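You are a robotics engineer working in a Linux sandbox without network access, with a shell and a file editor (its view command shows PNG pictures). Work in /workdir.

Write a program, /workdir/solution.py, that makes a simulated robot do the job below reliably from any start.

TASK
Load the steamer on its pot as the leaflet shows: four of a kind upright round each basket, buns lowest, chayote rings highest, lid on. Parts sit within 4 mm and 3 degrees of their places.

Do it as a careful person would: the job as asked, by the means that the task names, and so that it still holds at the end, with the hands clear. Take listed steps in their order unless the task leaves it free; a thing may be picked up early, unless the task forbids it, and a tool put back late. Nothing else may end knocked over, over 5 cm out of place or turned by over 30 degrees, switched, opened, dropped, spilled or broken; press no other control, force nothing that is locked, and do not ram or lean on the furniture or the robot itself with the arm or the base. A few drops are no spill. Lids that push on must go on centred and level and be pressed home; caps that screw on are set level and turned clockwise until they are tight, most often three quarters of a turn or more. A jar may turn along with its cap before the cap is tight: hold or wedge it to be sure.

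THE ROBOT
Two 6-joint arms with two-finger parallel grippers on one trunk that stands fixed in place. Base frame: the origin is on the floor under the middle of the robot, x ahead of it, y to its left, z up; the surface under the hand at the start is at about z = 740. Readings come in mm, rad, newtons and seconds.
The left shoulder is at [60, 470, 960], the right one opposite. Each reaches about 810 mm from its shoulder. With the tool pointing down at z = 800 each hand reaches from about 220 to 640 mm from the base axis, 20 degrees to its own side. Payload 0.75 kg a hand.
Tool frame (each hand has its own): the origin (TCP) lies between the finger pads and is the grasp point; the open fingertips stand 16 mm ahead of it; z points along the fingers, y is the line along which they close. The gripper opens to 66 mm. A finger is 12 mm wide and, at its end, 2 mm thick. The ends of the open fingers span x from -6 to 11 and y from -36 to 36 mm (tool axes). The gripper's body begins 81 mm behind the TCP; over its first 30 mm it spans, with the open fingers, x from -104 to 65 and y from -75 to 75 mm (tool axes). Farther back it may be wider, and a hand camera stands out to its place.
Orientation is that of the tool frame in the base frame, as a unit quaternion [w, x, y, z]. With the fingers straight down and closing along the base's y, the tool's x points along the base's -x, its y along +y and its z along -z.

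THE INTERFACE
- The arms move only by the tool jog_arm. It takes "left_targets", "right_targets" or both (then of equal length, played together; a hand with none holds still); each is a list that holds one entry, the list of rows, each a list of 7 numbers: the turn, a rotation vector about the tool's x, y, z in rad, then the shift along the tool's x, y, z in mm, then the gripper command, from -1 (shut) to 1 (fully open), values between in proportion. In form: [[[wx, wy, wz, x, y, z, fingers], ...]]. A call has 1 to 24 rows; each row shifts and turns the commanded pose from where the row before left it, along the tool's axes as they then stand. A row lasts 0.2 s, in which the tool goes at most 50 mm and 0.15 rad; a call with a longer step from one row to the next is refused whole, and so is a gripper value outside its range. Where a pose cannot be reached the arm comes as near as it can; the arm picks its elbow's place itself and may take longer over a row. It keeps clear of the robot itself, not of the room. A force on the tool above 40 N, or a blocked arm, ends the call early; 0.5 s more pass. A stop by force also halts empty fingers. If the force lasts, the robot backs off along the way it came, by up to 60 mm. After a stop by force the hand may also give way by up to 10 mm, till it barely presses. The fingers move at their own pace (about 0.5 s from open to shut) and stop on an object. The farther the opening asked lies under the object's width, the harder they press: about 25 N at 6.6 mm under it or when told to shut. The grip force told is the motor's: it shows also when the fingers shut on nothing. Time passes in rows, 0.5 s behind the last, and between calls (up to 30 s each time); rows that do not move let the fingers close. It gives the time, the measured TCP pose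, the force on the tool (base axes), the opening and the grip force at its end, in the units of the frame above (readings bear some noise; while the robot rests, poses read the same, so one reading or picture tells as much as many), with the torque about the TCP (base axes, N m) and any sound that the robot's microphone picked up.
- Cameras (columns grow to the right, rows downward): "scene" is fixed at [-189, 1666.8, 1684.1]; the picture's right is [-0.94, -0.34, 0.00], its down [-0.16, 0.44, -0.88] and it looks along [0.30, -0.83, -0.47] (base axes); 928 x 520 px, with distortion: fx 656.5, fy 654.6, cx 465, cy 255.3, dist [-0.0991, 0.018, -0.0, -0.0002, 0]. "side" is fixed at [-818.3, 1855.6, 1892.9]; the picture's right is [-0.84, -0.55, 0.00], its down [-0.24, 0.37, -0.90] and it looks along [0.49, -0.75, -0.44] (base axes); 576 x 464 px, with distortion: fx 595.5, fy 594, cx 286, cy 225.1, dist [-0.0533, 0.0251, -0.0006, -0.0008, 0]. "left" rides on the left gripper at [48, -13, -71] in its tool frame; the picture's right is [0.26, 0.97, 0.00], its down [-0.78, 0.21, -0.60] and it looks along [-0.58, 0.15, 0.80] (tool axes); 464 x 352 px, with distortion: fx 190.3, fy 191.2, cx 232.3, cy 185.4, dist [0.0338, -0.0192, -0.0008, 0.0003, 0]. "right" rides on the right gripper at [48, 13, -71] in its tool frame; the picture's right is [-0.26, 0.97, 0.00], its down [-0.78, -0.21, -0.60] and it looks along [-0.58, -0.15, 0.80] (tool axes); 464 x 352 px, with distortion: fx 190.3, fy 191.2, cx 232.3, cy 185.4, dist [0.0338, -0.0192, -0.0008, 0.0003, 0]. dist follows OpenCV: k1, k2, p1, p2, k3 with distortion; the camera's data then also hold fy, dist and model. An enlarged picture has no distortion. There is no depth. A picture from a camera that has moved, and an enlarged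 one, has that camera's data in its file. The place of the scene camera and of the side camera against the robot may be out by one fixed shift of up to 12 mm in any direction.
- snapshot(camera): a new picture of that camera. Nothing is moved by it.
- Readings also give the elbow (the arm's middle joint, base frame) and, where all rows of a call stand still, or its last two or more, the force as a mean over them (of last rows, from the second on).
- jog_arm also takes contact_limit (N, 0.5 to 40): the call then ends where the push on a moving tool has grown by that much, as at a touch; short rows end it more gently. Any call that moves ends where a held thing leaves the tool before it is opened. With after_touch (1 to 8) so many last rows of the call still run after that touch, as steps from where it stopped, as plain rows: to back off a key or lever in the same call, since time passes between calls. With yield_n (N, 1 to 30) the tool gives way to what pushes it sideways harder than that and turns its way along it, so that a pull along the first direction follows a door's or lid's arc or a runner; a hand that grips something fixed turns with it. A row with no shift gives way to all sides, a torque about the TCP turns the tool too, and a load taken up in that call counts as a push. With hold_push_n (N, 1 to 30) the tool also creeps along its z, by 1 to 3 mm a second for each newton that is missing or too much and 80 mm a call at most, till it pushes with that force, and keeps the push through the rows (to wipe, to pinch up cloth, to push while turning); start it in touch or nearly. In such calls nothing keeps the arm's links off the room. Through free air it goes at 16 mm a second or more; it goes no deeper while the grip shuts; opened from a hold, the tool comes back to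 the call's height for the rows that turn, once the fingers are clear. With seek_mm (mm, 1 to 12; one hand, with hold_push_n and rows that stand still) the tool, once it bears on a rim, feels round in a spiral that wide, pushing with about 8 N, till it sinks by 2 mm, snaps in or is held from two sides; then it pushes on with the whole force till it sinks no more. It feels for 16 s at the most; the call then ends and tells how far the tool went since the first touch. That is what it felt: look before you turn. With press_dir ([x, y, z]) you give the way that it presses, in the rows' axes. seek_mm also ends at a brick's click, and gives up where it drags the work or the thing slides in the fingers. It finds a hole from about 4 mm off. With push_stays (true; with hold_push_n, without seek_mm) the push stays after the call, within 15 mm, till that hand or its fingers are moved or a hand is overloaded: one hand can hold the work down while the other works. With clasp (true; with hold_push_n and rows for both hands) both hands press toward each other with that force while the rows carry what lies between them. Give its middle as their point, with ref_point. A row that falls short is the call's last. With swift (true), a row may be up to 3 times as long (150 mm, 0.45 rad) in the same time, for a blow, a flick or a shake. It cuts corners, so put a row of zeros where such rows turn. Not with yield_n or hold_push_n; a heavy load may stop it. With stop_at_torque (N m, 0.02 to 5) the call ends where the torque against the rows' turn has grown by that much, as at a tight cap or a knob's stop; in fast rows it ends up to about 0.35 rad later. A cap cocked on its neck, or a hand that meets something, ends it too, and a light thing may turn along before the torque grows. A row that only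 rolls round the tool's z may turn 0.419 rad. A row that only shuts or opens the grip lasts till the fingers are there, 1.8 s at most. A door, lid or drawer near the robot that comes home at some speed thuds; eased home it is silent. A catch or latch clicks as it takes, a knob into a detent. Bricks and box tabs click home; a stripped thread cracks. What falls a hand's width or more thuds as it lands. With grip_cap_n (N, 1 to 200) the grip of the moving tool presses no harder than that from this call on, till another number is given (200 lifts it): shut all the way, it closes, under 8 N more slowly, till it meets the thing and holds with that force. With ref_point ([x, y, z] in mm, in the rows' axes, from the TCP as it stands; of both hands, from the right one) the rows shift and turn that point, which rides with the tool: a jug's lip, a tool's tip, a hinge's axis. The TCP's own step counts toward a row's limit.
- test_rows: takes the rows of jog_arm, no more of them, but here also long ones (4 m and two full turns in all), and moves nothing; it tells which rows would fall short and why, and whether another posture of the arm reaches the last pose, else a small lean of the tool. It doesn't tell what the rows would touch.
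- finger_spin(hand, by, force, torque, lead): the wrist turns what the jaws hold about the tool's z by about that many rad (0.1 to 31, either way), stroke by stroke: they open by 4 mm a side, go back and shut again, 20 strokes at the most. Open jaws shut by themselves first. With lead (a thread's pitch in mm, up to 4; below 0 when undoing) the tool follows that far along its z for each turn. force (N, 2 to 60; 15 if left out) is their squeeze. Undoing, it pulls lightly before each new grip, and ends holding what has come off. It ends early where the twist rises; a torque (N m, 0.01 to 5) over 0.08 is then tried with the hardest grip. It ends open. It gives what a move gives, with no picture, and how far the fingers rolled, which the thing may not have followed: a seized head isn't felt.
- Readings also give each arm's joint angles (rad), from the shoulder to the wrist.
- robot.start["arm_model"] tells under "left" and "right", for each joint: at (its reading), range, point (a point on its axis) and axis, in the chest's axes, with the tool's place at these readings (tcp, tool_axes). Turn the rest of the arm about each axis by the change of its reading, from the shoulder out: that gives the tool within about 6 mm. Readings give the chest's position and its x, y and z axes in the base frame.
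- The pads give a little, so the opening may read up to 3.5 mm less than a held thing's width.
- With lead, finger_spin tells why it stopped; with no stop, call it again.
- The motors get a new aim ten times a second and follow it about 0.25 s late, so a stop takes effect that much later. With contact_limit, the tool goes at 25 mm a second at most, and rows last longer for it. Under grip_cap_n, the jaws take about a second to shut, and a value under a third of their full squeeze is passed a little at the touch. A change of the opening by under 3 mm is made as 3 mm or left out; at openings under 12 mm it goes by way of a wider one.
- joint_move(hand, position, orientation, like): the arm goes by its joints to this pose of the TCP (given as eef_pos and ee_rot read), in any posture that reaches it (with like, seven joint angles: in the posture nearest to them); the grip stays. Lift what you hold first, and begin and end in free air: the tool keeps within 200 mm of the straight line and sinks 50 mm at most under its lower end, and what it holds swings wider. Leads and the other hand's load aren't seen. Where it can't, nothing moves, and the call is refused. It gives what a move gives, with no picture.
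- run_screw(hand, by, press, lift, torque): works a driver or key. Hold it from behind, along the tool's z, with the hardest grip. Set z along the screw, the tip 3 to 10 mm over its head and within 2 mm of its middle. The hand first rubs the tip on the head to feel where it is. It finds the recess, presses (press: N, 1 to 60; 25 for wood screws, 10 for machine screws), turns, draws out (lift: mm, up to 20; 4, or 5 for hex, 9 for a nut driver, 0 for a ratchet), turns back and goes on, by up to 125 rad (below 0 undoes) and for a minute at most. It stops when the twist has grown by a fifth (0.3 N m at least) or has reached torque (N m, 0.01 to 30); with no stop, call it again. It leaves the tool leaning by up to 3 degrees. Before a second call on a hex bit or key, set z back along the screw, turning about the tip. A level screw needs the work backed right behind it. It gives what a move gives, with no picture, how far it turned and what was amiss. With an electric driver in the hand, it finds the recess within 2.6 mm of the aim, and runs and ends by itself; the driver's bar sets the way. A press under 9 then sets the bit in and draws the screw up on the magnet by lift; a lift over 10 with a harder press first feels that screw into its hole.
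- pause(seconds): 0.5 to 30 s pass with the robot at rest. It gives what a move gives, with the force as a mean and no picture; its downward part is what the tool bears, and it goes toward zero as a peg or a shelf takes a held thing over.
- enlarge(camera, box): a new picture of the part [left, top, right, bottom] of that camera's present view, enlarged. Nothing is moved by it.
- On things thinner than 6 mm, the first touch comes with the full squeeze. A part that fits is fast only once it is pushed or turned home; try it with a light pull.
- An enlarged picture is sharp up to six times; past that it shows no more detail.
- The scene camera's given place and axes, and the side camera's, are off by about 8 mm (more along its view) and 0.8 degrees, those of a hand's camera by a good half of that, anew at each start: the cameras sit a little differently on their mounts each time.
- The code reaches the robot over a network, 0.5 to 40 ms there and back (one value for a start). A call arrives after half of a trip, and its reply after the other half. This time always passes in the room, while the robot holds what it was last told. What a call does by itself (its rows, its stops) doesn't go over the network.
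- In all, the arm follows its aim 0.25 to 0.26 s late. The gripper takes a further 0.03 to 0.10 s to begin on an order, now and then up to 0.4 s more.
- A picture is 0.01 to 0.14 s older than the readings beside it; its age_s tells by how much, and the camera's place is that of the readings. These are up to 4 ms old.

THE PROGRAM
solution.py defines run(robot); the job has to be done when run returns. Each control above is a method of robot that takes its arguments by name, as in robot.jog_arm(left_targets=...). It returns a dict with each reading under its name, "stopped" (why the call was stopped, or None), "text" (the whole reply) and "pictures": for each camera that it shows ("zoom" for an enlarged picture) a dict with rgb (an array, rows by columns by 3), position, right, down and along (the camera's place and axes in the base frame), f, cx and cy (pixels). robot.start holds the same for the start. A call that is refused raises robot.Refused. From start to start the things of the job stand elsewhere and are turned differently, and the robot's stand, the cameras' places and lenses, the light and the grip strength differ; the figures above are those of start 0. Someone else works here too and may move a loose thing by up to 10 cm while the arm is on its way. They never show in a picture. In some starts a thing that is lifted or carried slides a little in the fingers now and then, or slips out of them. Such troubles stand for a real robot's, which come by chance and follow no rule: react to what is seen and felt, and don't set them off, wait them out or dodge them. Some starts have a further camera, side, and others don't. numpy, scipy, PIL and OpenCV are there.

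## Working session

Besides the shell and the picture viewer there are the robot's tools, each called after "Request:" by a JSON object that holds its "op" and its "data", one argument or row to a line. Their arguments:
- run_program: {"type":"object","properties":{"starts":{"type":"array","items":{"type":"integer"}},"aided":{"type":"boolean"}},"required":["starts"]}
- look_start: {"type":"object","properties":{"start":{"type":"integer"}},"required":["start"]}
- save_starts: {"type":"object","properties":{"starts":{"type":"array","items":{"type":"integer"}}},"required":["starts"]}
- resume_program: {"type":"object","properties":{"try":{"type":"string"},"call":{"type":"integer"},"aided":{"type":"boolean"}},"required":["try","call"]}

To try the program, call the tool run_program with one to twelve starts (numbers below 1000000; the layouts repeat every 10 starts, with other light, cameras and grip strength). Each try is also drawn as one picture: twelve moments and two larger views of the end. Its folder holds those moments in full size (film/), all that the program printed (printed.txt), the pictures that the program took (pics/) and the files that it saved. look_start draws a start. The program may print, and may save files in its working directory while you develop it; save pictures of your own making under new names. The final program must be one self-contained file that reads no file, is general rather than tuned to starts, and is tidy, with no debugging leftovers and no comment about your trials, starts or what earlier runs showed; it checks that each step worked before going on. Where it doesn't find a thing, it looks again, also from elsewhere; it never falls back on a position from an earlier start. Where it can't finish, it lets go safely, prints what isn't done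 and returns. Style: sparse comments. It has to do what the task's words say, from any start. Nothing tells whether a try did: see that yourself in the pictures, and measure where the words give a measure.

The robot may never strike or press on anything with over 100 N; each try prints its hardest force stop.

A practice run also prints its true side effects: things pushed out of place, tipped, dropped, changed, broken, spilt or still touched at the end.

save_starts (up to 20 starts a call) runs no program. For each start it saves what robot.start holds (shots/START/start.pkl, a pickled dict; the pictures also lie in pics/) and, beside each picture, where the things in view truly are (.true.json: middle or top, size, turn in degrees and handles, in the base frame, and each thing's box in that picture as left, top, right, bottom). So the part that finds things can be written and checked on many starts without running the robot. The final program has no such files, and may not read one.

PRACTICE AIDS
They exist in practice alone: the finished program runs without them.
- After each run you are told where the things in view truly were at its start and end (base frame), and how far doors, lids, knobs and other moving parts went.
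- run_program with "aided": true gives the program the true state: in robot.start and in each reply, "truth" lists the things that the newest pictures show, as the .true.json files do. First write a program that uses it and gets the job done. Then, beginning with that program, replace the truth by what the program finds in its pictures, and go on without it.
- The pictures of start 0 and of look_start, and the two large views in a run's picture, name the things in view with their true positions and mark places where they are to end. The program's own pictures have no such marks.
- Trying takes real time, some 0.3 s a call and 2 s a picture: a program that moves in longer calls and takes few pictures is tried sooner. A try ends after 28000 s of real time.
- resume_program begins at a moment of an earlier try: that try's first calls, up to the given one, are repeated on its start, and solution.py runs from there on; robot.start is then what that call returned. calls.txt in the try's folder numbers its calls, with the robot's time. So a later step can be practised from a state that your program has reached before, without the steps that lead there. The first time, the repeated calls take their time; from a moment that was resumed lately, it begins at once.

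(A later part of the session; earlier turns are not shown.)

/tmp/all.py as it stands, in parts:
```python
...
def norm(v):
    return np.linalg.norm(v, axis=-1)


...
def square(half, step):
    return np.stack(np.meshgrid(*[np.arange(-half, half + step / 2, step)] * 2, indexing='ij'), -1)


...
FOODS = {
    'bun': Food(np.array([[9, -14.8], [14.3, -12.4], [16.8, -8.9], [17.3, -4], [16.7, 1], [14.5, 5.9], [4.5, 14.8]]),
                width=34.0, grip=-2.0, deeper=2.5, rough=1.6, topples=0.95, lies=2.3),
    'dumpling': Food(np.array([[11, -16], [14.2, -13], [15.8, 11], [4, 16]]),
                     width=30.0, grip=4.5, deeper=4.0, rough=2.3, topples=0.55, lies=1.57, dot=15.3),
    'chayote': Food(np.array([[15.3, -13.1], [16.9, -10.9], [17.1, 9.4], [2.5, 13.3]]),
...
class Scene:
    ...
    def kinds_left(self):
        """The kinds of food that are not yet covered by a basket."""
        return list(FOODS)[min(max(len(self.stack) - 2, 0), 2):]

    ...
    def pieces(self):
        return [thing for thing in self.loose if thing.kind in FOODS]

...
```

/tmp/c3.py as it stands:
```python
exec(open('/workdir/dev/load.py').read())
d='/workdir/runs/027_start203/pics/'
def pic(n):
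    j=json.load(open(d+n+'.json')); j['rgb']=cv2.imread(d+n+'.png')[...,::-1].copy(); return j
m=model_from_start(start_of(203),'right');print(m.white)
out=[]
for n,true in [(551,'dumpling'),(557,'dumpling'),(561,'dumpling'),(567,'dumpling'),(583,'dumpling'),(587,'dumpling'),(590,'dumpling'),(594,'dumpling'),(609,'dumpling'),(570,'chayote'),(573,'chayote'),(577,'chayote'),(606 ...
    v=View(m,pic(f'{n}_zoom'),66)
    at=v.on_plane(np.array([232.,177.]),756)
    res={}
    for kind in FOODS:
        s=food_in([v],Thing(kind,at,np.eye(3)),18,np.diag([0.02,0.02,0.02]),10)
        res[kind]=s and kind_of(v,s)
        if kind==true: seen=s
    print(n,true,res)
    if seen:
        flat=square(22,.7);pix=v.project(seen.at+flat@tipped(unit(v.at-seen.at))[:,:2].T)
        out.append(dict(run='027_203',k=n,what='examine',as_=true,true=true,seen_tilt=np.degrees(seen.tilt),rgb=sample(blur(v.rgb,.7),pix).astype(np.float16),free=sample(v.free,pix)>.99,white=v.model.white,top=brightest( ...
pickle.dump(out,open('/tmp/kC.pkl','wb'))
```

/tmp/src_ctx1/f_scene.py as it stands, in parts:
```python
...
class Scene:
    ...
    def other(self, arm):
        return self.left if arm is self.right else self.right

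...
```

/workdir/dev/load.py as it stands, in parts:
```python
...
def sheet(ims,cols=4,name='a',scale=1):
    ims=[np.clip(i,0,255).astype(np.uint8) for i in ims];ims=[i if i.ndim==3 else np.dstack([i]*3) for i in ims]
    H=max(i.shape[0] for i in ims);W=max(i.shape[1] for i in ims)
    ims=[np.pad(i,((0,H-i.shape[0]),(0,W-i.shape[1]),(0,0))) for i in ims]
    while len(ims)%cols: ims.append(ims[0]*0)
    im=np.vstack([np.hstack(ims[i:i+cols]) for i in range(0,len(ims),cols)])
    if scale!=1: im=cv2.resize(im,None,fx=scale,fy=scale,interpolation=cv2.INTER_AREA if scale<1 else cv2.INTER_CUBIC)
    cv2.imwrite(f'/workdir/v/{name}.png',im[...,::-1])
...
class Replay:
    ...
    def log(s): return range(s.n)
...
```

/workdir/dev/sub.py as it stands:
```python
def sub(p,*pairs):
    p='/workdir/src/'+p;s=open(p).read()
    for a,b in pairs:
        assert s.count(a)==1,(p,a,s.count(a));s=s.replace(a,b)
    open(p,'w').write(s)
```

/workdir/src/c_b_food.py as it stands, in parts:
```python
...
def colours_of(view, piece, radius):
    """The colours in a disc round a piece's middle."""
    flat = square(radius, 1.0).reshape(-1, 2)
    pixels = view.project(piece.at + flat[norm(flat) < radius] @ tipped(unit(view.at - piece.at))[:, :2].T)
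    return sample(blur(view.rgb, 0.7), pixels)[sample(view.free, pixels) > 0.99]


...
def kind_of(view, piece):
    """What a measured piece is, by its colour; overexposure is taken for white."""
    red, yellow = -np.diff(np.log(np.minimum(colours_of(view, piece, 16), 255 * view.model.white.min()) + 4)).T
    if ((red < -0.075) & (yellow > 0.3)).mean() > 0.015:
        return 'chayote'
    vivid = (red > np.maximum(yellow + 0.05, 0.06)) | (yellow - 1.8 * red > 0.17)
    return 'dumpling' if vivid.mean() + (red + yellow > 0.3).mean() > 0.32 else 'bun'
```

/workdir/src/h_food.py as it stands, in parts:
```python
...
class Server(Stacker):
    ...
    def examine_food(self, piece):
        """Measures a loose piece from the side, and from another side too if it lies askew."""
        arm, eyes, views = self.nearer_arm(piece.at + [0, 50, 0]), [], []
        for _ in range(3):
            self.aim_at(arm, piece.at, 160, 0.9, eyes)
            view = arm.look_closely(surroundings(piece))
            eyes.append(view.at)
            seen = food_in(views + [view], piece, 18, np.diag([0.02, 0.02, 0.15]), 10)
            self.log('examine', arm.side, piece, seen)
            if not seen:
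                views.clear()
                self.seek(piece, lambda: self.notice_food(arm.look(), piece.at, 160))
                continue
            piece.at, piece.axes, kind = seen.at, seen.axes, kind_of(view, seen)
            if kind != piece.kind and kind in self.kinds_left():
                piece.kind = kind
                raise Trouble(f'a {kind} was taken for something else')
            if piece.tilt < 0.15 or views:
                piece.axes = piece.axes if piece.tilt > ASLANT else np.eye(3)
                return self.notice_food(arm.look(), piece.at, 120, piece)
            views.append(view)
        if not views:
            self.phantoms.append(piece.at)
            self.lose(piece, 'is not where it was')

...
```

```bash
cd /workdir; cat > /tmp/c4.py <<'EOF'
exec(open('/workdir/dev/load.py').read())
D=sum([pickle.load(open(f'/tmp/k{x}.pkl','rb')) for x in 'ABC'],[]);flat=square(22,.7)
D=[o for o in D if o['true'] and (o['free']&(norm(flat)<16)).sum()>300]
def px(o,r=16): return o['rgb'].astype(np.float32)[(norm(flat)<r)&o['free']]
def old(o):
    red, yellow = -np.diff(np.log(np.minimum(px(o), 255 * o['white'].min()) + 4)).T
    if ((red < -0.075) & (yellow > 0.3)).mean() > 0.015: return 'chayote'
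    vivid = (red > np.maximum(yellow + 0.05, 0.06)) | (yellow - 1.8 * red > 0.17)
    return 'dumpling' if vivid.mean() + (red + yellow > 0.3).mean() > 0.32 else 'bun'
def table(f,show=False):
    import collections
    c=collections.Counter((o['what'],o['true'],f(o)) for o in D)
    print({k:v for k,v in sorted(c.items()) if k[1]!=k[2]},len(D))
    return [o for o in D if f(o)!=o['true']]
if __name__=='__main__':
    W=np.array([o['white'] for o in D]);print(np.percentile(W,[0,5,50,95,100],axis=0))
    bad=table(old)
    for o in bad: print(o['run'],o['k'],o['what'],o['as_'],o['true'],old(o),o['white'],round(o['top']))
    sheet([cv2.resize(o['rgb'].astype(np.float32),None,fx=2,fy=2) for o in bad],10,'kbad')
EOF
python3 /tmp/c4.py
```

```text
[[0.86 1.   0.96]
 [0.9  1.   1.  ]
 [0.95 1.   1.06]
 [1.   1.   1.11]
 [1.1  1.   1.15]]
{('check', 'chayote', 'dumpling'): 1, ('check', 'dumpling', 'chayote'): 2, ('examine', 'chayote', 'dumpling'): 2, ('examine', 'dumpling', 'chayote'): 7, ('hover', 'bun', 'dumpling'): 9, ('hover', 'chayote', 'dumpling'): 9, ('hover', 'dumpling', 'bun'): 1, ('hover', 'dumpling', 'chayote'): 1} 4983
017_start0 152 hover bun bun dumpling [0.93 1.   1.07] 255
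020_start4 668 hover chayote chayote dumpling [0.92 1.   1.1 ] 250
020_start4 731 check chayote chayote dumpling [0.92 1.   1.1 ] 255
021_start104 638 hover chayote chayote dumpling [0.98 1.   1.05] 255
021_start107 316 hover bun bun dumpling [0.94 1.   1.09] 251
021_start107 381 hover bun bun dumpling [0.94 1.   1.09] 255
022_start112 562 hover chayote chayote dumpling [0.92 1.   1.13] 255
022_start113 193 hover bun bun dumpling [0.96 1.   1.07] 236
022_start114 657 hover chayote chayote dumpling [0.96 1.   1.06] 255
023_start113 171 hover bun bun dumpling [0.96 1.   1.07] 225
023_start121 539 examine chayote chayote dumpling [0.89 1.   1.13] 251
023_start121 599 examine chayote chayote dumpling [0.89 1.   1.13] 255
023_start122 562 hover chayote chayote dumpling [0.98 1.   1.03] 255
023_start123 246 hover bun bun dumpling [1.   1.   1.05] 255
023_start123 255 hover bun bun dumpling [1.   1.   1.05] 232
023_start126 401 check dumpling dumpling chayote [0.86 1.   1.09] 255
023_start126 401 check dumpling dumpling chayote [0.86 1.   1.09] 255
024_start131 574 hover chayote chayote dumpling [0.91 1.   1.06] 255
024_start131 619 hover chayote chayote dumpling [0.91 1.   1.06] 255
024_start131 645 hover chayote chayote dumpling [0.87 1.   1.1 ] 255
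024_start133 194 hover bun bun dumpling [0.95 1.   1.02] 238
024_start133 235 hover bun bun dumpling [0.95 1.   1.02] 241
024_start141 422 hover dumpling dumpling bun [0.98 1.   1.02] 255
026_start164 424 hover dumpling dumpling chayote [0.94 1.   1.09] 245
026_start168 650 hover chayote chayote dumpling [0.94 1.   1.06] 255
027_203 551 examine dumpling dumpling chayote [0.92 1.   1.08] 215
027_203 557 examine dumpling dumpling chayote [0.92 1.   1.08] 230
027_203 561 examine dumpling dumpling chayote [0.92 1.   1.08] 235
027_203 567 examine dumpling dumpling chayote [0.92 1.   1.08] 227
027_203 583 examine dumpling dumpling chayote [0.92 1.   1.08] 219
027_203 594 examine dumpling dumpling chayote [0.92 1.   1.08] 221
027_203 609 examine dumpling dumpling chayote [0.92 1.   1.08] 217
```

View /workdir/v/kbad.png

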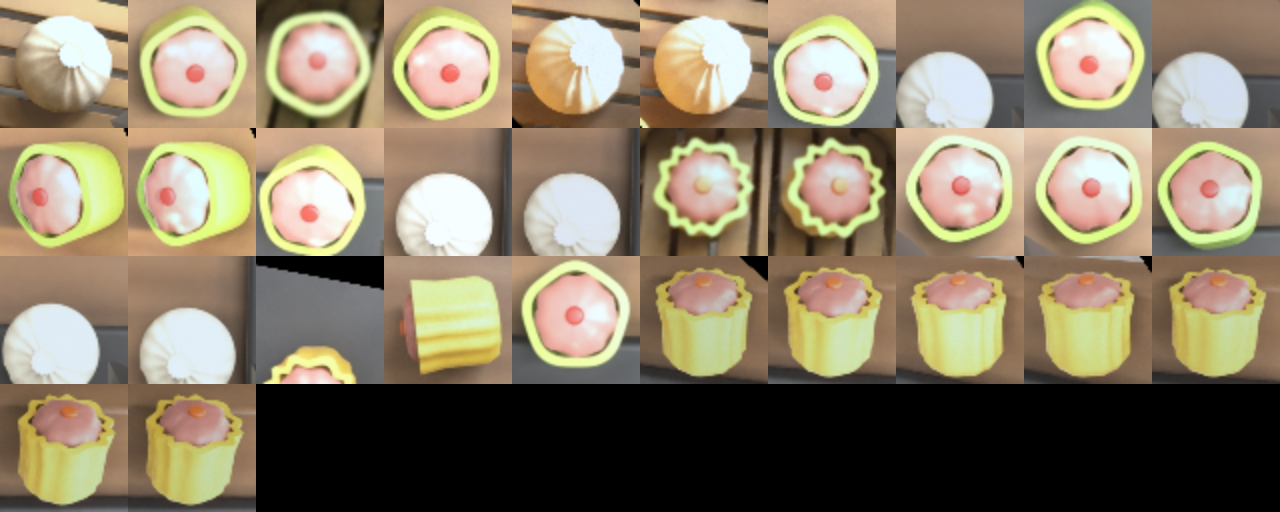

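```bash
cd /workdir; cat > /tmp/c5.py <<'EOF'
exec(open('/tmp/c4.py').read().split("if __name__")[0])
D=[o for o in D if o['true']!='bun' and not(o['run']=='024_start141' and o['k']==422)]
def feats(o):
    rgb=px(o);raw=rgb/o['white'];top=np.percentile(raw.max(1),98)
    red,yel=-np.diff(np.log(rgb+4)).T
    unclipped=raw[:,0]<0.9*top
    return dict(green=((red<-.075)&(yel>.3)&unclipped).mean(),
      green2=((red<-.05)&(yel>.3)&unclipped).mean(),
      green3=((red<-.075)&(yel>.3)&(raw[:,0]<0.86*top)).mean(),
      gold=((red>0.0)&(yel-1.8*red>.3)).mean(),
      gold2=((red>0.05)&(yel-red>.3)).mean(),
      gold3=((red>0.08)&(yel-red>.15)).mean(),
      dot=((red>.4)&(red-yel>.35)).mean(),
      dot2=((red-yel>.45)).mean(),
      dot3=np.percentile(red-yel,99.5),
      )
for what in ('examine','check','hover'):
  for k in ('dumpling','chayote'):
    F=[feats(o) for o in D if o['true']==k and o['what']==what]
    print(what,k,len(F))
    for f in F[0]: print('   ',f.ljust(7),' '.join(f'{v:7.3f}' for v in np.percentile([x[f] for x in F],[0,.5,2,10,50,90,98,99.5,100])))
EOF
python3 /tmp/c5.py
```

```text
examine dumpling 717
    green     0.000   0.000   0.000   0.000   0.000   0.000   0.000   0.000   0.001
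    green2    0.000   0.000   0.000   0.000   0.000   0.000   0.000   0.000   0.003
    green3    0.000   0.000   0.000   0.000   0.000   0.000   0.000   0.000   0.000
    gold      0.004   0.013   0.089   0.253   0.443   0.679   0.923   0.977   0.983
    gold2     0.009   0.014   0.068   0.208   0.400   0.542   0.765   0.896   0.975
    gold3     0.014   0.021   0.060   0.172   0.397   0.538   0.717   0.785   0.928
    dot       0.000   0.000   0.000   0.000   0.000   0.000   0.000   0.001   0.021
    dot2      0.000   0.000   0.000   0.000   0.000   0.000   0.000   0.000   0.000
    dot3     -0.294  -0.209  -0.160  -0.028   0.293   0.314   0.329   0.343   0.374
examine chayote 596
    green     0.001   0.031   0.146   0.242   0.387   0.601   0.928   0.992   0.999
    green2    0.002   0.050   0.165   0.250   0.393   0.608   0.956   0.995   0.999
    green3    0.000   0.031   0.136   0.230   0.365   0.567   0.864   0.976   0.993
    gold      0.000   0.000   0.000   0.003   0.007   0.011   0.015   0.021   0.039
    gold2     0.000   0.000   0.000   0.001   0.005   0.008   0.012   0.013   0.018
    gold3     0.000   0.000   0.000   0.004   0.009   0.014   0.019   0.023   0.029
    dot       0.000   0.000   0.000   0.012   0.033   0.038   0.042   0.044   0.044
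    dot2      0.000   0.000   0.000   0.010   0.030   0.034   0.038   0.039   0.040
    dot3     -0.723  -0.637  -0.521   0.650   0.793   0.846   0.871   0.905   0.952
check dumpling 377
    green     0.000   0.000   0.000   0.000   0.000   0.000   0.000   0.008   0.010
    green2    0.000   0.000   0.000   0.000   0.000   0.000   0.003   0.016   0.021
    green3    0.000   0.000   0.000   0.000   0.000   0.000   0.000   0.002   0.004
    gold      0.000   0.003   0.010   0.047   0.209   0.325   0.349   0.362   0.377
    gold2     0.008   0.011   0.017   0.048   0.160   0.366   0.388   0.396   0.408
    gold3     0.021   0.029   0.044   0.076   0.160   0.372   0.414   0.423   0.426
    dot       0.000   0.000   0.000   0.000   0.000   0.000   0.000   0.000   0.001
    dot2      0.000   0.000   0.000   0.000   0.000   0.000   0.000   0.000   0.000
    dot3      0.139   0.188   0.218   0.265   0.294   0.312   0.324   0.334   0.342
check chayote 286
    green     0.002   0.010   0.023   0.059   0.146   0.169   0.177   0.185   0.199
    green2    0.008   0.018   0.032   0.070   0.158   0.181   0.190   0.198   0.212
    green3    0.001   0.006   0.015   0.034   0.131   0.167   0.177   0.185   0.192
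    gold      0.019   0.020   0.021   0.026   0.032   0.038   0.042   0.044   0.045
    gold2     0.010   0.013   0.015   0.019   0.026   0.033   0.036   0.037   0.039
    gold3     0.027   0.028   0.030   0.034   0.041   0.046   0.051   0.053   0.053
    dot       0.018   0.021   0.023   0.033   0.046   0.054   0.060   0.063   0.065
    dot2      0.008   0.012   0.016   0.025   0.036   0.041   0.046   0.049   0.050
    dot3      0.480   0.502   0.546   0.621   0.754   0.818   0.834   0.837   0.843
hover dumpling 634
    green     0.000   0.000   0.000   0.000   0.000   0.000   0.000   0.001   0.004
    green2    0.000   0.000   0.000   0.000   0.000   0.000   0.001   0.003   0.007
    green3    0.000   0.000   0.000   0.000   0.000   0.000   0.000   0.001   0.002
    gold      0.006   0.011   0.022   0.064   0.184   0.461   0.828   0.881   0.883
    gold2     0.005   0.020   0.028   0.055   0.169   0.438   0.716   0.880   0.891
    gold3     0.007   0.041   0.048   0.070   0.172   0.406   0.720   0.861   0.888
    dot       0.000   0.000   0.000   0.000   0.000   0.000   0.000   0.002   0.011
    dot2      0.000   0.000   0.000   0.000   0.000   0.000   0.000   0.000   0.000
    dot3     -0.165  -0.119  -0.029   0.260   0.298   0.320   0.339   0.347   0.361
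hover chayote 531
    green     0.002   0.005   0.012   0.046   0.132   0.255   0.638   0.853   0.995
    green2    0.006   0.012   0.021   0.050   0.135   0.260   0.640   0.857   0.998
    green3    0.002   0.003   0.007   0.027   0.112   0.219   0.522   0.805   0.969
    gold      0.000   0.000   0.002   0.010   0.016   0.023   0.028   0.033   0.070
    gold2     0.000   0.000   0.001   0.007   0.015   0.022   0.027   0.031   0.061
    gold3     0.000   0.000   0.003   0.012   0.022   0.034   0.040   0.051   0.074
    dot       0.000   0.000   0.009   0.034   0.043   0.047   0.049   0.051   0.052
    dot2      0.000   0.000   0.006   0.029   0.039   0.042   0.044   0.045   0.046
    dot3     -0.618  -0.356   0.485   0.675   0.802   0.846   0.865   0.874   0.892
```

```bash
cd /workdir; cat > /tmp/c6.py <<'EOF'
exec(open('/tmp/c4.py').read().split("if __name__")[0])
def score(o):
    rgb=px(o);raw=rgb/o['white']
    red, yellow = -np.diff(np.log(np.minimum(rgb, 255 * o['white'].min()) + 4)).T
    green=(red<-.075)&(yellow>.3)&(raw[:,0]<0.88*np.percentile(raw.max(1),98))
    vivid = (red > np.maximum(yellow + 0.05, 0.06)) | (yellow - 1.8 * red > 0.17)
    return (green|(red-yellow>.45)).mean(), vivid.mean() + (red + yellow > 0.3).mean()
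def new(o):
    a,b=score(o)
    return 'chayote' if a>.01 else 'dumpling' if b>.32 else 'bun'
bad=table(new)
for o in bad: print(o['run'],o['k'],o['what'],o['as_'],o['true'],new(o),o['white'],round(o['top']),score(o))
for what in ('examine','check','hover'):
  for k in FOODS:
    S=np.array([score(o) for o in D if o['true']==k and o['what']==what])
    for j in (0,1): print(what,k,j,' '.join(f'{v:7.3f}' for v in np.percentile(S[:,j],[0,.5,2,10,50,90,98,99.5,100])))
EOF
python3 /tmp/c6.py
```

```text
{('check', 'chayote', 'dumpling'): 1, ('hover', 'bun', 'dumpling'): 9, ('hover', 'dumpling', 'bun'): 1} 4983
017_start0 152 hover bun bun dumpling [0.93 1.   1.07] 255 (np.float64(0.0), np.float64(0.32220873786407767))
020_start4 731 check chayote chayote dumpling [0.92 1.   1.1 ] 255 (np.float64(0.009708737864077669), np.float64(1.1990291262135921))
021_start107 316 hover bun bun dumpling [0.94 1.   1.09] 251 (np.float64(0.0), np.float64(0.3913834951456311))
021_start107 381 hover bun bun dumpling [0.94 1.   1.09] 255 (np.float64(0.0), np.float64(0.41383495145631066))
022_start113 193 hover bun bun dumpling [0.96 1.   1.07] 236 (np.float64(0.0), np.float64(0.42839805825242716))
023_start113 171 hover bun bun dumpling [0.96 1.   1.07] 225 (np.float64(0.0), np.float64(0.4375))
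023_start123 246 hover bun bun dumpling [1.   1.   1.05] 255 (np.float64(0.0), np.float64(0.32281553398058255))
023_start123 255 hover bun bun dumpling [1.   1.   1.05] 232 (np.float64(0.0), np.float64(0.3307038834951457))
024_start133 194 hover bun bun dumpling [0.95 1.   1.02] 238 (np.float64(0.0), np.float64(0.3721918639951427))
024_start133 235 hover bun bun dumpling [0.95 1.   1.02] 241 (np.float64(0.0), np.float64(0.42597087378640774))
024_start141 422 hover dumpling dumpling bun [0.98 1.   1.02] 255 (np.float64(0.0), np.float64(0.22862453531598514))
examine bun 0   0.000   0.000   0.000   0.000   0.000   0.000   0.000   0.000   0.000
examine bun 1   0.000   0.000   0.000   0.000   0.022   0.043   0.113   0.239   0.293
examine dumpling 0   0.000   0.000   0.000   0.000   0.000   0.000   0.000   0.000   0.000
examine dumpling 1   0.405   0.489   0.942   1.385   1.817   1.952   1.987   1.989   1.993
examine chayote 0   0.026   0.043   0.169   0.265   0.413   0.600   0.899   0.979   0.996
examine chayote 1   0.726   1.020   1.127   1.411   1.830   1.960   1.995   1.999   2.000
check bun 0   0.000   0.000   0.000   0.000   0.000   0.000   0.000   0.000   0.000
check bun 1   0.000   0.000   0.000   0.000   0.023   0.086   0.141   0.152   0.175
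check dumpling 0   0.000   0.000   0.000   0.000   0.000   0.000   0.000   0.004   0.007
check dumpling 1   0.368   0.408   0.580   1.117   1.700   1.847   1.887   1.896   1.902
check chayote 0   0.010   0.022   0.038   0.073   0.179   0.207   0.217   0.220   0.225
check chayote 1   0.943   1.190   1.321   1.500   1.765   1.891   1.923   1.929   1.938
hover bun 0   0.000   0.000   0.000   0.000   0.000   0.000   0.000   0.000   0.000
hover bun 1   0.000   0.000   0.000   0.000   0.000   0.038   0.251   0.404   0.438
hover dumpling 0   0.000   0.000   0.000   0.000   0.000   0.000   0.000   0.001   0.003
hover dumpling 1   0.229   0.503   0.678   1.164   1.664   1.914   1.970   1.983   1.988
hover chayote 0   0.023   0.027   0.040   0.068   0.159   0.271   0.558   0.831   0.992
hover chayote 1   0.683   0.778   1.027   1.308   1.693   1.922   1.956   1.978   1.998
```

```bash
cd /workdir; cat > /tmp/c7.py <<'EOF'
exec(open('/tmp/c6.py').read().split("bad=table")[0])
B=sorted([o for o in D if o['true']=='bun' and o['what']!='hover'],key=lambda o:-score(o)[1])[:10]
B2=sorted([o for o in D if o['true']=='bun' and o['what']=='hover'],key=lambda o:-score(o)[1])[:10]
U=sorted([o for o in D if o['true']=='dumpling' and o['what']=='examine'],key=lambda o:score(o)[1])[:10]
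U2=sorted([o for o in D if o['true']=='dumpling' and o['what']=='check'],key=lambda o:score(o)[1])[:10]
for L in (B,B2,U,U2): print([(o['run'][4:],o['k'],round(float(score(o)[1]),2)) for o in L])
sheet([cv2.resize(o['rgb'].astype(np.float32),None,fx=2,fy=2) for o in B+B2+U+U2],10,'kbad')
EOF
python3 /tmp/c7.py
```

```text
[('start133', 231, 0.29), ('start163', 218, 0.27), ('start107', 224, 0.27), ('start107', 250, 0.25), ('start128', 244, 0.24), ('start123', 243, 0.23), ('start109', 222, 0.17), ('start163', 204, 0.17), ('start0', 297, 0.16), ('start149', 227, 0.15)]
[('start113', 171, 0.44), ('start113', 193, 0.43), ('start133', 235, 0.43), ('start107', 381, 0.41), ('start107', 316, 0.39), ('start133', 194, 0.37), ('start123', 255, 0.33), ('start123', 246, 0.32), ('start0', 152, 0.32), ('start107', 444, 0.3)]
[('start121', 382, 0.41), ('start141', 419, 0.42), ('start121', 332, 0.46), ('start121', 307, 0.48), ('start121', 461, 0.5), ('start121', 421, 0.54), ('start121', 381, 0.54), ('start121', 567, 0.55), ('start121', 570, 0.56), ('start121', 352, 0.59)]
[('start107', 787, 0.37), ('start107', 578, 0.38), ('start107', 787, 0.41), ('start107', 578, 0.42), ('start4', 441, 0.48), ('start107', 1250, 0.52), ('start4', 494, 0.54), ('start107', 1144, 0.57), ('start107', 1289, 0.59), ('start107', 1144, 0.62)]
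```

View /workdir/v/kbad.png

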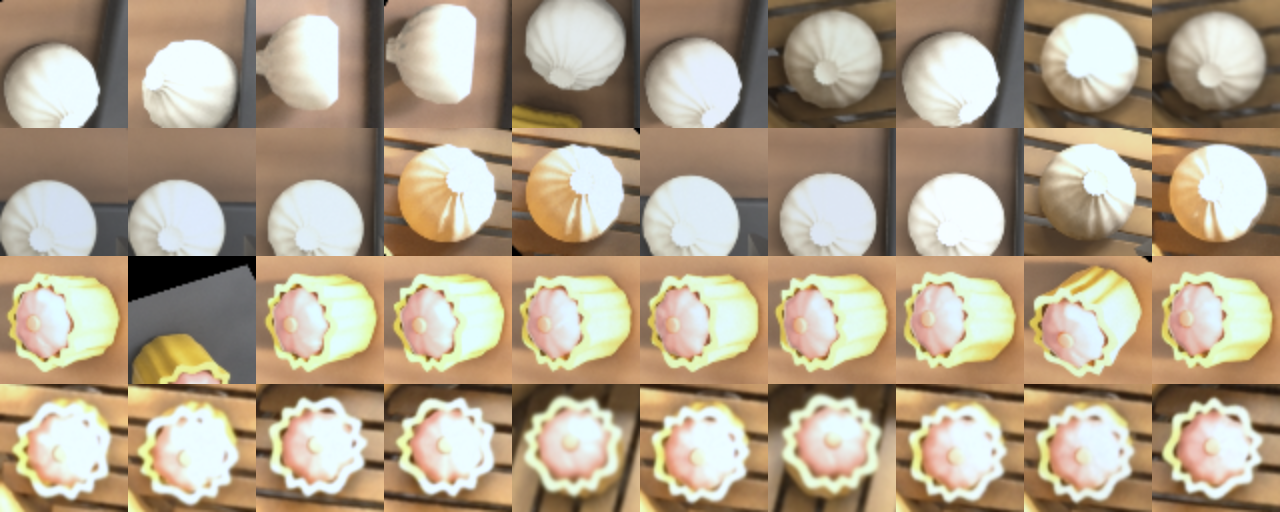

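```bash
cd /workdir; cat > /tmp/c8.py <<'EOF'
exec(open('/tmp/c4.py').read().split("if __name__")[0])
D=[o for o in D if not(o['run']=='024_start141' and o['k'] in(419,422)) and o['true']!='chayote']
def score(o,k,r):
    rgb=px(o,r)
    red, yellow = -np.diff(np.log(np.minimum(rgb, 255 * o['white'].min()) + 4)).T
    keep=rgb[:,1]>k*np.median(rgb[:,1])
    vivid = (red > np.maximum(yellow + 0.05, 0.06)) | (yellow - 1.8 * red > 0.17)
    return vivid[keep].mean() + (red + yellow > 0.3)[keep].mean()
for r in (16,14):
 for k in (0,.7,.78,.85):
  print('r',r,'k',k)
  for what in ('examine','check','hover'):
    B=np.array([score(o,k,r) for o in D if o['true']=='bun' and o['what']==what])
    U=np.array([score(o,k,r) for o in D if o['true']=='dumpling' and o['what']==what])
    print('  ',what,np.sort(B)[-4:],np.sort(U)[:4])
EOF
python3 /tmp/c8.py
```

```text
r 16 k 0
   examine [0.25 0.27 0.27 0.29] [0.41 0.46 0.48 0.5 ]
   check [0.15 0.15 0.16 0.17] [0.37 0.38 0.41 0.42]
   hover [0.41 0.43 0.43 0.44] [0.32 0.49 0.5  0.53]
r 16 k 0.7
   examine [0.08 0.1  0.13 0.14] [0.24 0.25 0.25 0.26]
   check [0.09 0.1  0.12 0.12] [0.22 0.23 0.26 0.29]
   hover [0.15 0.23 0.32 0.34] [0.32 0.34 0.35 0.42]
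r 16 k 0.78
   examine [0.06 0.07 0.12 0.13] [0.17 0.17 0.18 0.19]
   check [0.07 0.08 0.08 0.11] [0.14 0.15 0.17 0.2 ]
   hover [0.07 0.08 0.11 0.16] [0.21 0.21 0.26 0.31]
r 16 k 0.85
   examine [0.03 0.04 0.08 0.08] [0.13 0.14 0.14 0.14]
   check [0.06 0.06 0.07 0.09] [0.1  0.1  0.15 0.16]
   hover [0.01 0.01 0.04 0.07] [0.11 0.15 0.15 0.22]
r 14 k 0
   examine [0.19 0.2  0.24 0.27] [0.23 0.31 0.32 0.35]
   check [0.1  0.1  0.11 0.13] [0.21 0.32 0.4  0.44]
   hover [0.39 0.4  0.41 0.41] [0.28 0.33 0.37 0.41]
r 14 k 0.7
   examine [0.03 0.07 0.08 0.08] [0.14 0.17 0.17 0.21]
   check [0.04 0.05 0.07 0.09] [0.13 0.18 0.24 0.25]
   hover [0.09 0.14 0.25 0.35] [0.22 0.27 0.28 0.35]
r 14 k 0.78
   examine [0.03 0.07 0.07 0.09] [0.07 0.08 0.1  0.14]
   check [0.04 0.05 0.07 0.07] [0.04 0.07 0.14 0.15]
   hover [0.01 0.06 0.11 0.17] [0.07 0.13 0.17 0.23]
r 14 k 0.85
   examine [0.02 0.04 0.05 0.06] [0.03 0.04 0.05 0.12]
   check [0.04 0.04 0.04 0.06] [0.03 0.04 0.04 0.07]
   hover [0.   0.01 0.04 0.08] [0.01 0.07 0.07 0.15]
```

```bash
cd /workdir; cat > /tmp/e7.py <<'EOF'
exec(open('dev/sub.py').read())
sub('c_b_food.py',
('''    """What a measured piece is, by its colour; overexposure is taken for white."""
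    red, yellow = -np.diff(np.log(np.minimum(colours_of(view, piece, 16), 255 * view.model.white.min()) + 4)).T
    if ((red < -0.075) & (yellow > 0.3)).mean() > 0.015:
        return 'chayote'
''','''    """What a measured piece is; only a chayote has a red garnish, or green where it is not overexposed."""
    rgb, white = colours_of(view, piece, 16), view.model.white
    red, yellow = -np.diff(np.log(np.minimum(rgb, 255 * white.min()) + 4)).T
    unclipped = rgb[:, 0] / white[0] < 0.88 * np.percentile((rgb / white).max(1), 98)
    if ((red < -0.075) & (yellow > 0.3) & unclipped | (red - yellow > 0.45)).mean() > 0.008:
        return 'chayote'
'''))
sub('h_food.py',
('''            if kind != piece.kind and kind in self.kinds_left():
''','''            complete = self.setbacks > 2 and sum(other.kind == kind for other in self.pieces() + self.served) >= 4
            if kind != piece.kind and kind in self.kinds_left() and not complete:
'''))
EOF
python3 /tmp/e7.py; python3 /tmp/c3.py; sh dev/build.sh spy
```

```text
[0.92 1.   1.08]
551 dumpling {'bun': 'dumpling', 'dumpling': 'dumpling', 'chayote': 'dumpling'}
557 dumpling {'bun': None, 'dumpling': 'dumpling', 'chayote': None}
561 dumpling {'bun': 'dumpling', 'dumpling': 'dumpling', 'chayote': None}
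567 dumpling {'bun': 'dumpling', 'dumpling': 'dumpling', 'chayote': 'dumpling'}
583 dumpling {'bun': 'dumpling', 'dumpling': 'dumpling', 'chayote': None}
587 dumpling {'bun': 'dumpling', 'dumpling': 'dumpling', 'chayote': None}
590 dumpling {'bun': None, 'dumpling': 'dumpling', 'chayote': None}
594 dumpling {'bun': None, 'dumpling': 'dumpling', 'chayote': None}
609 dumpling {'bun': None, 'dumpling': 'dumpling', 'chayote': None}
570 chayote {'bun': None, 'dumpling': 'chayote', 'chayote': 'chayote'}
573 chayote {'bun': None, 'dumpling': 'chayote', 'chayote': 'chayote'}
577 chayote {'bun': None, 'dumpling': 'chayote', 'chayote': 'chayote'}
606 chayote {'bun': 'chayote', 'dumpling': 'chayote', 'chayote': 'chayote'}
2520 solution.py
```

```bash
cd /workdir; python3 - <<'EOF'
from PIL import Image
ims=[]
for s in (200,201,202,204,205,206,207,208,209):
    im=Image.open(f'runs/027_start{s}/film.png').convert('RGB')
    print(s,im.size,sorted(__import__('os').listdir(f'runs/027_start{s}/film'))[-3:])
EOF
```

```text
200 (1280, 1000) ['09_910s.png', '10_1120s.png', '11_1301s.png']
201 (1280, 1000) ['09_952s.png', '10_1175s.png', '11_1315s.png']
202 (1280, 1000) ['09_974s.png', '10_1143s.png', '11_1312s.png']
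204 (1280, 1000) ['09_919s.png', '10_1083s.png', '11_1213s.png']
205 (1280, 1000) ['09_1173s.png', '10_1371s.png', '11_1632s.png']
206 (1280, 1000) ['09_754s.png', '10_887s.png', '11_998s.png']
207 (1280, 1000) ['09_1002s.png', '10_1171s.png', '11_1302s.png']
208 (1280, 1000) ['09_1010s.png', '10_1245s.png', '11_1447s.png']
209 (1280, 1000) ['09_806s.png', '10_945s.png', '11_1080s.png']
```

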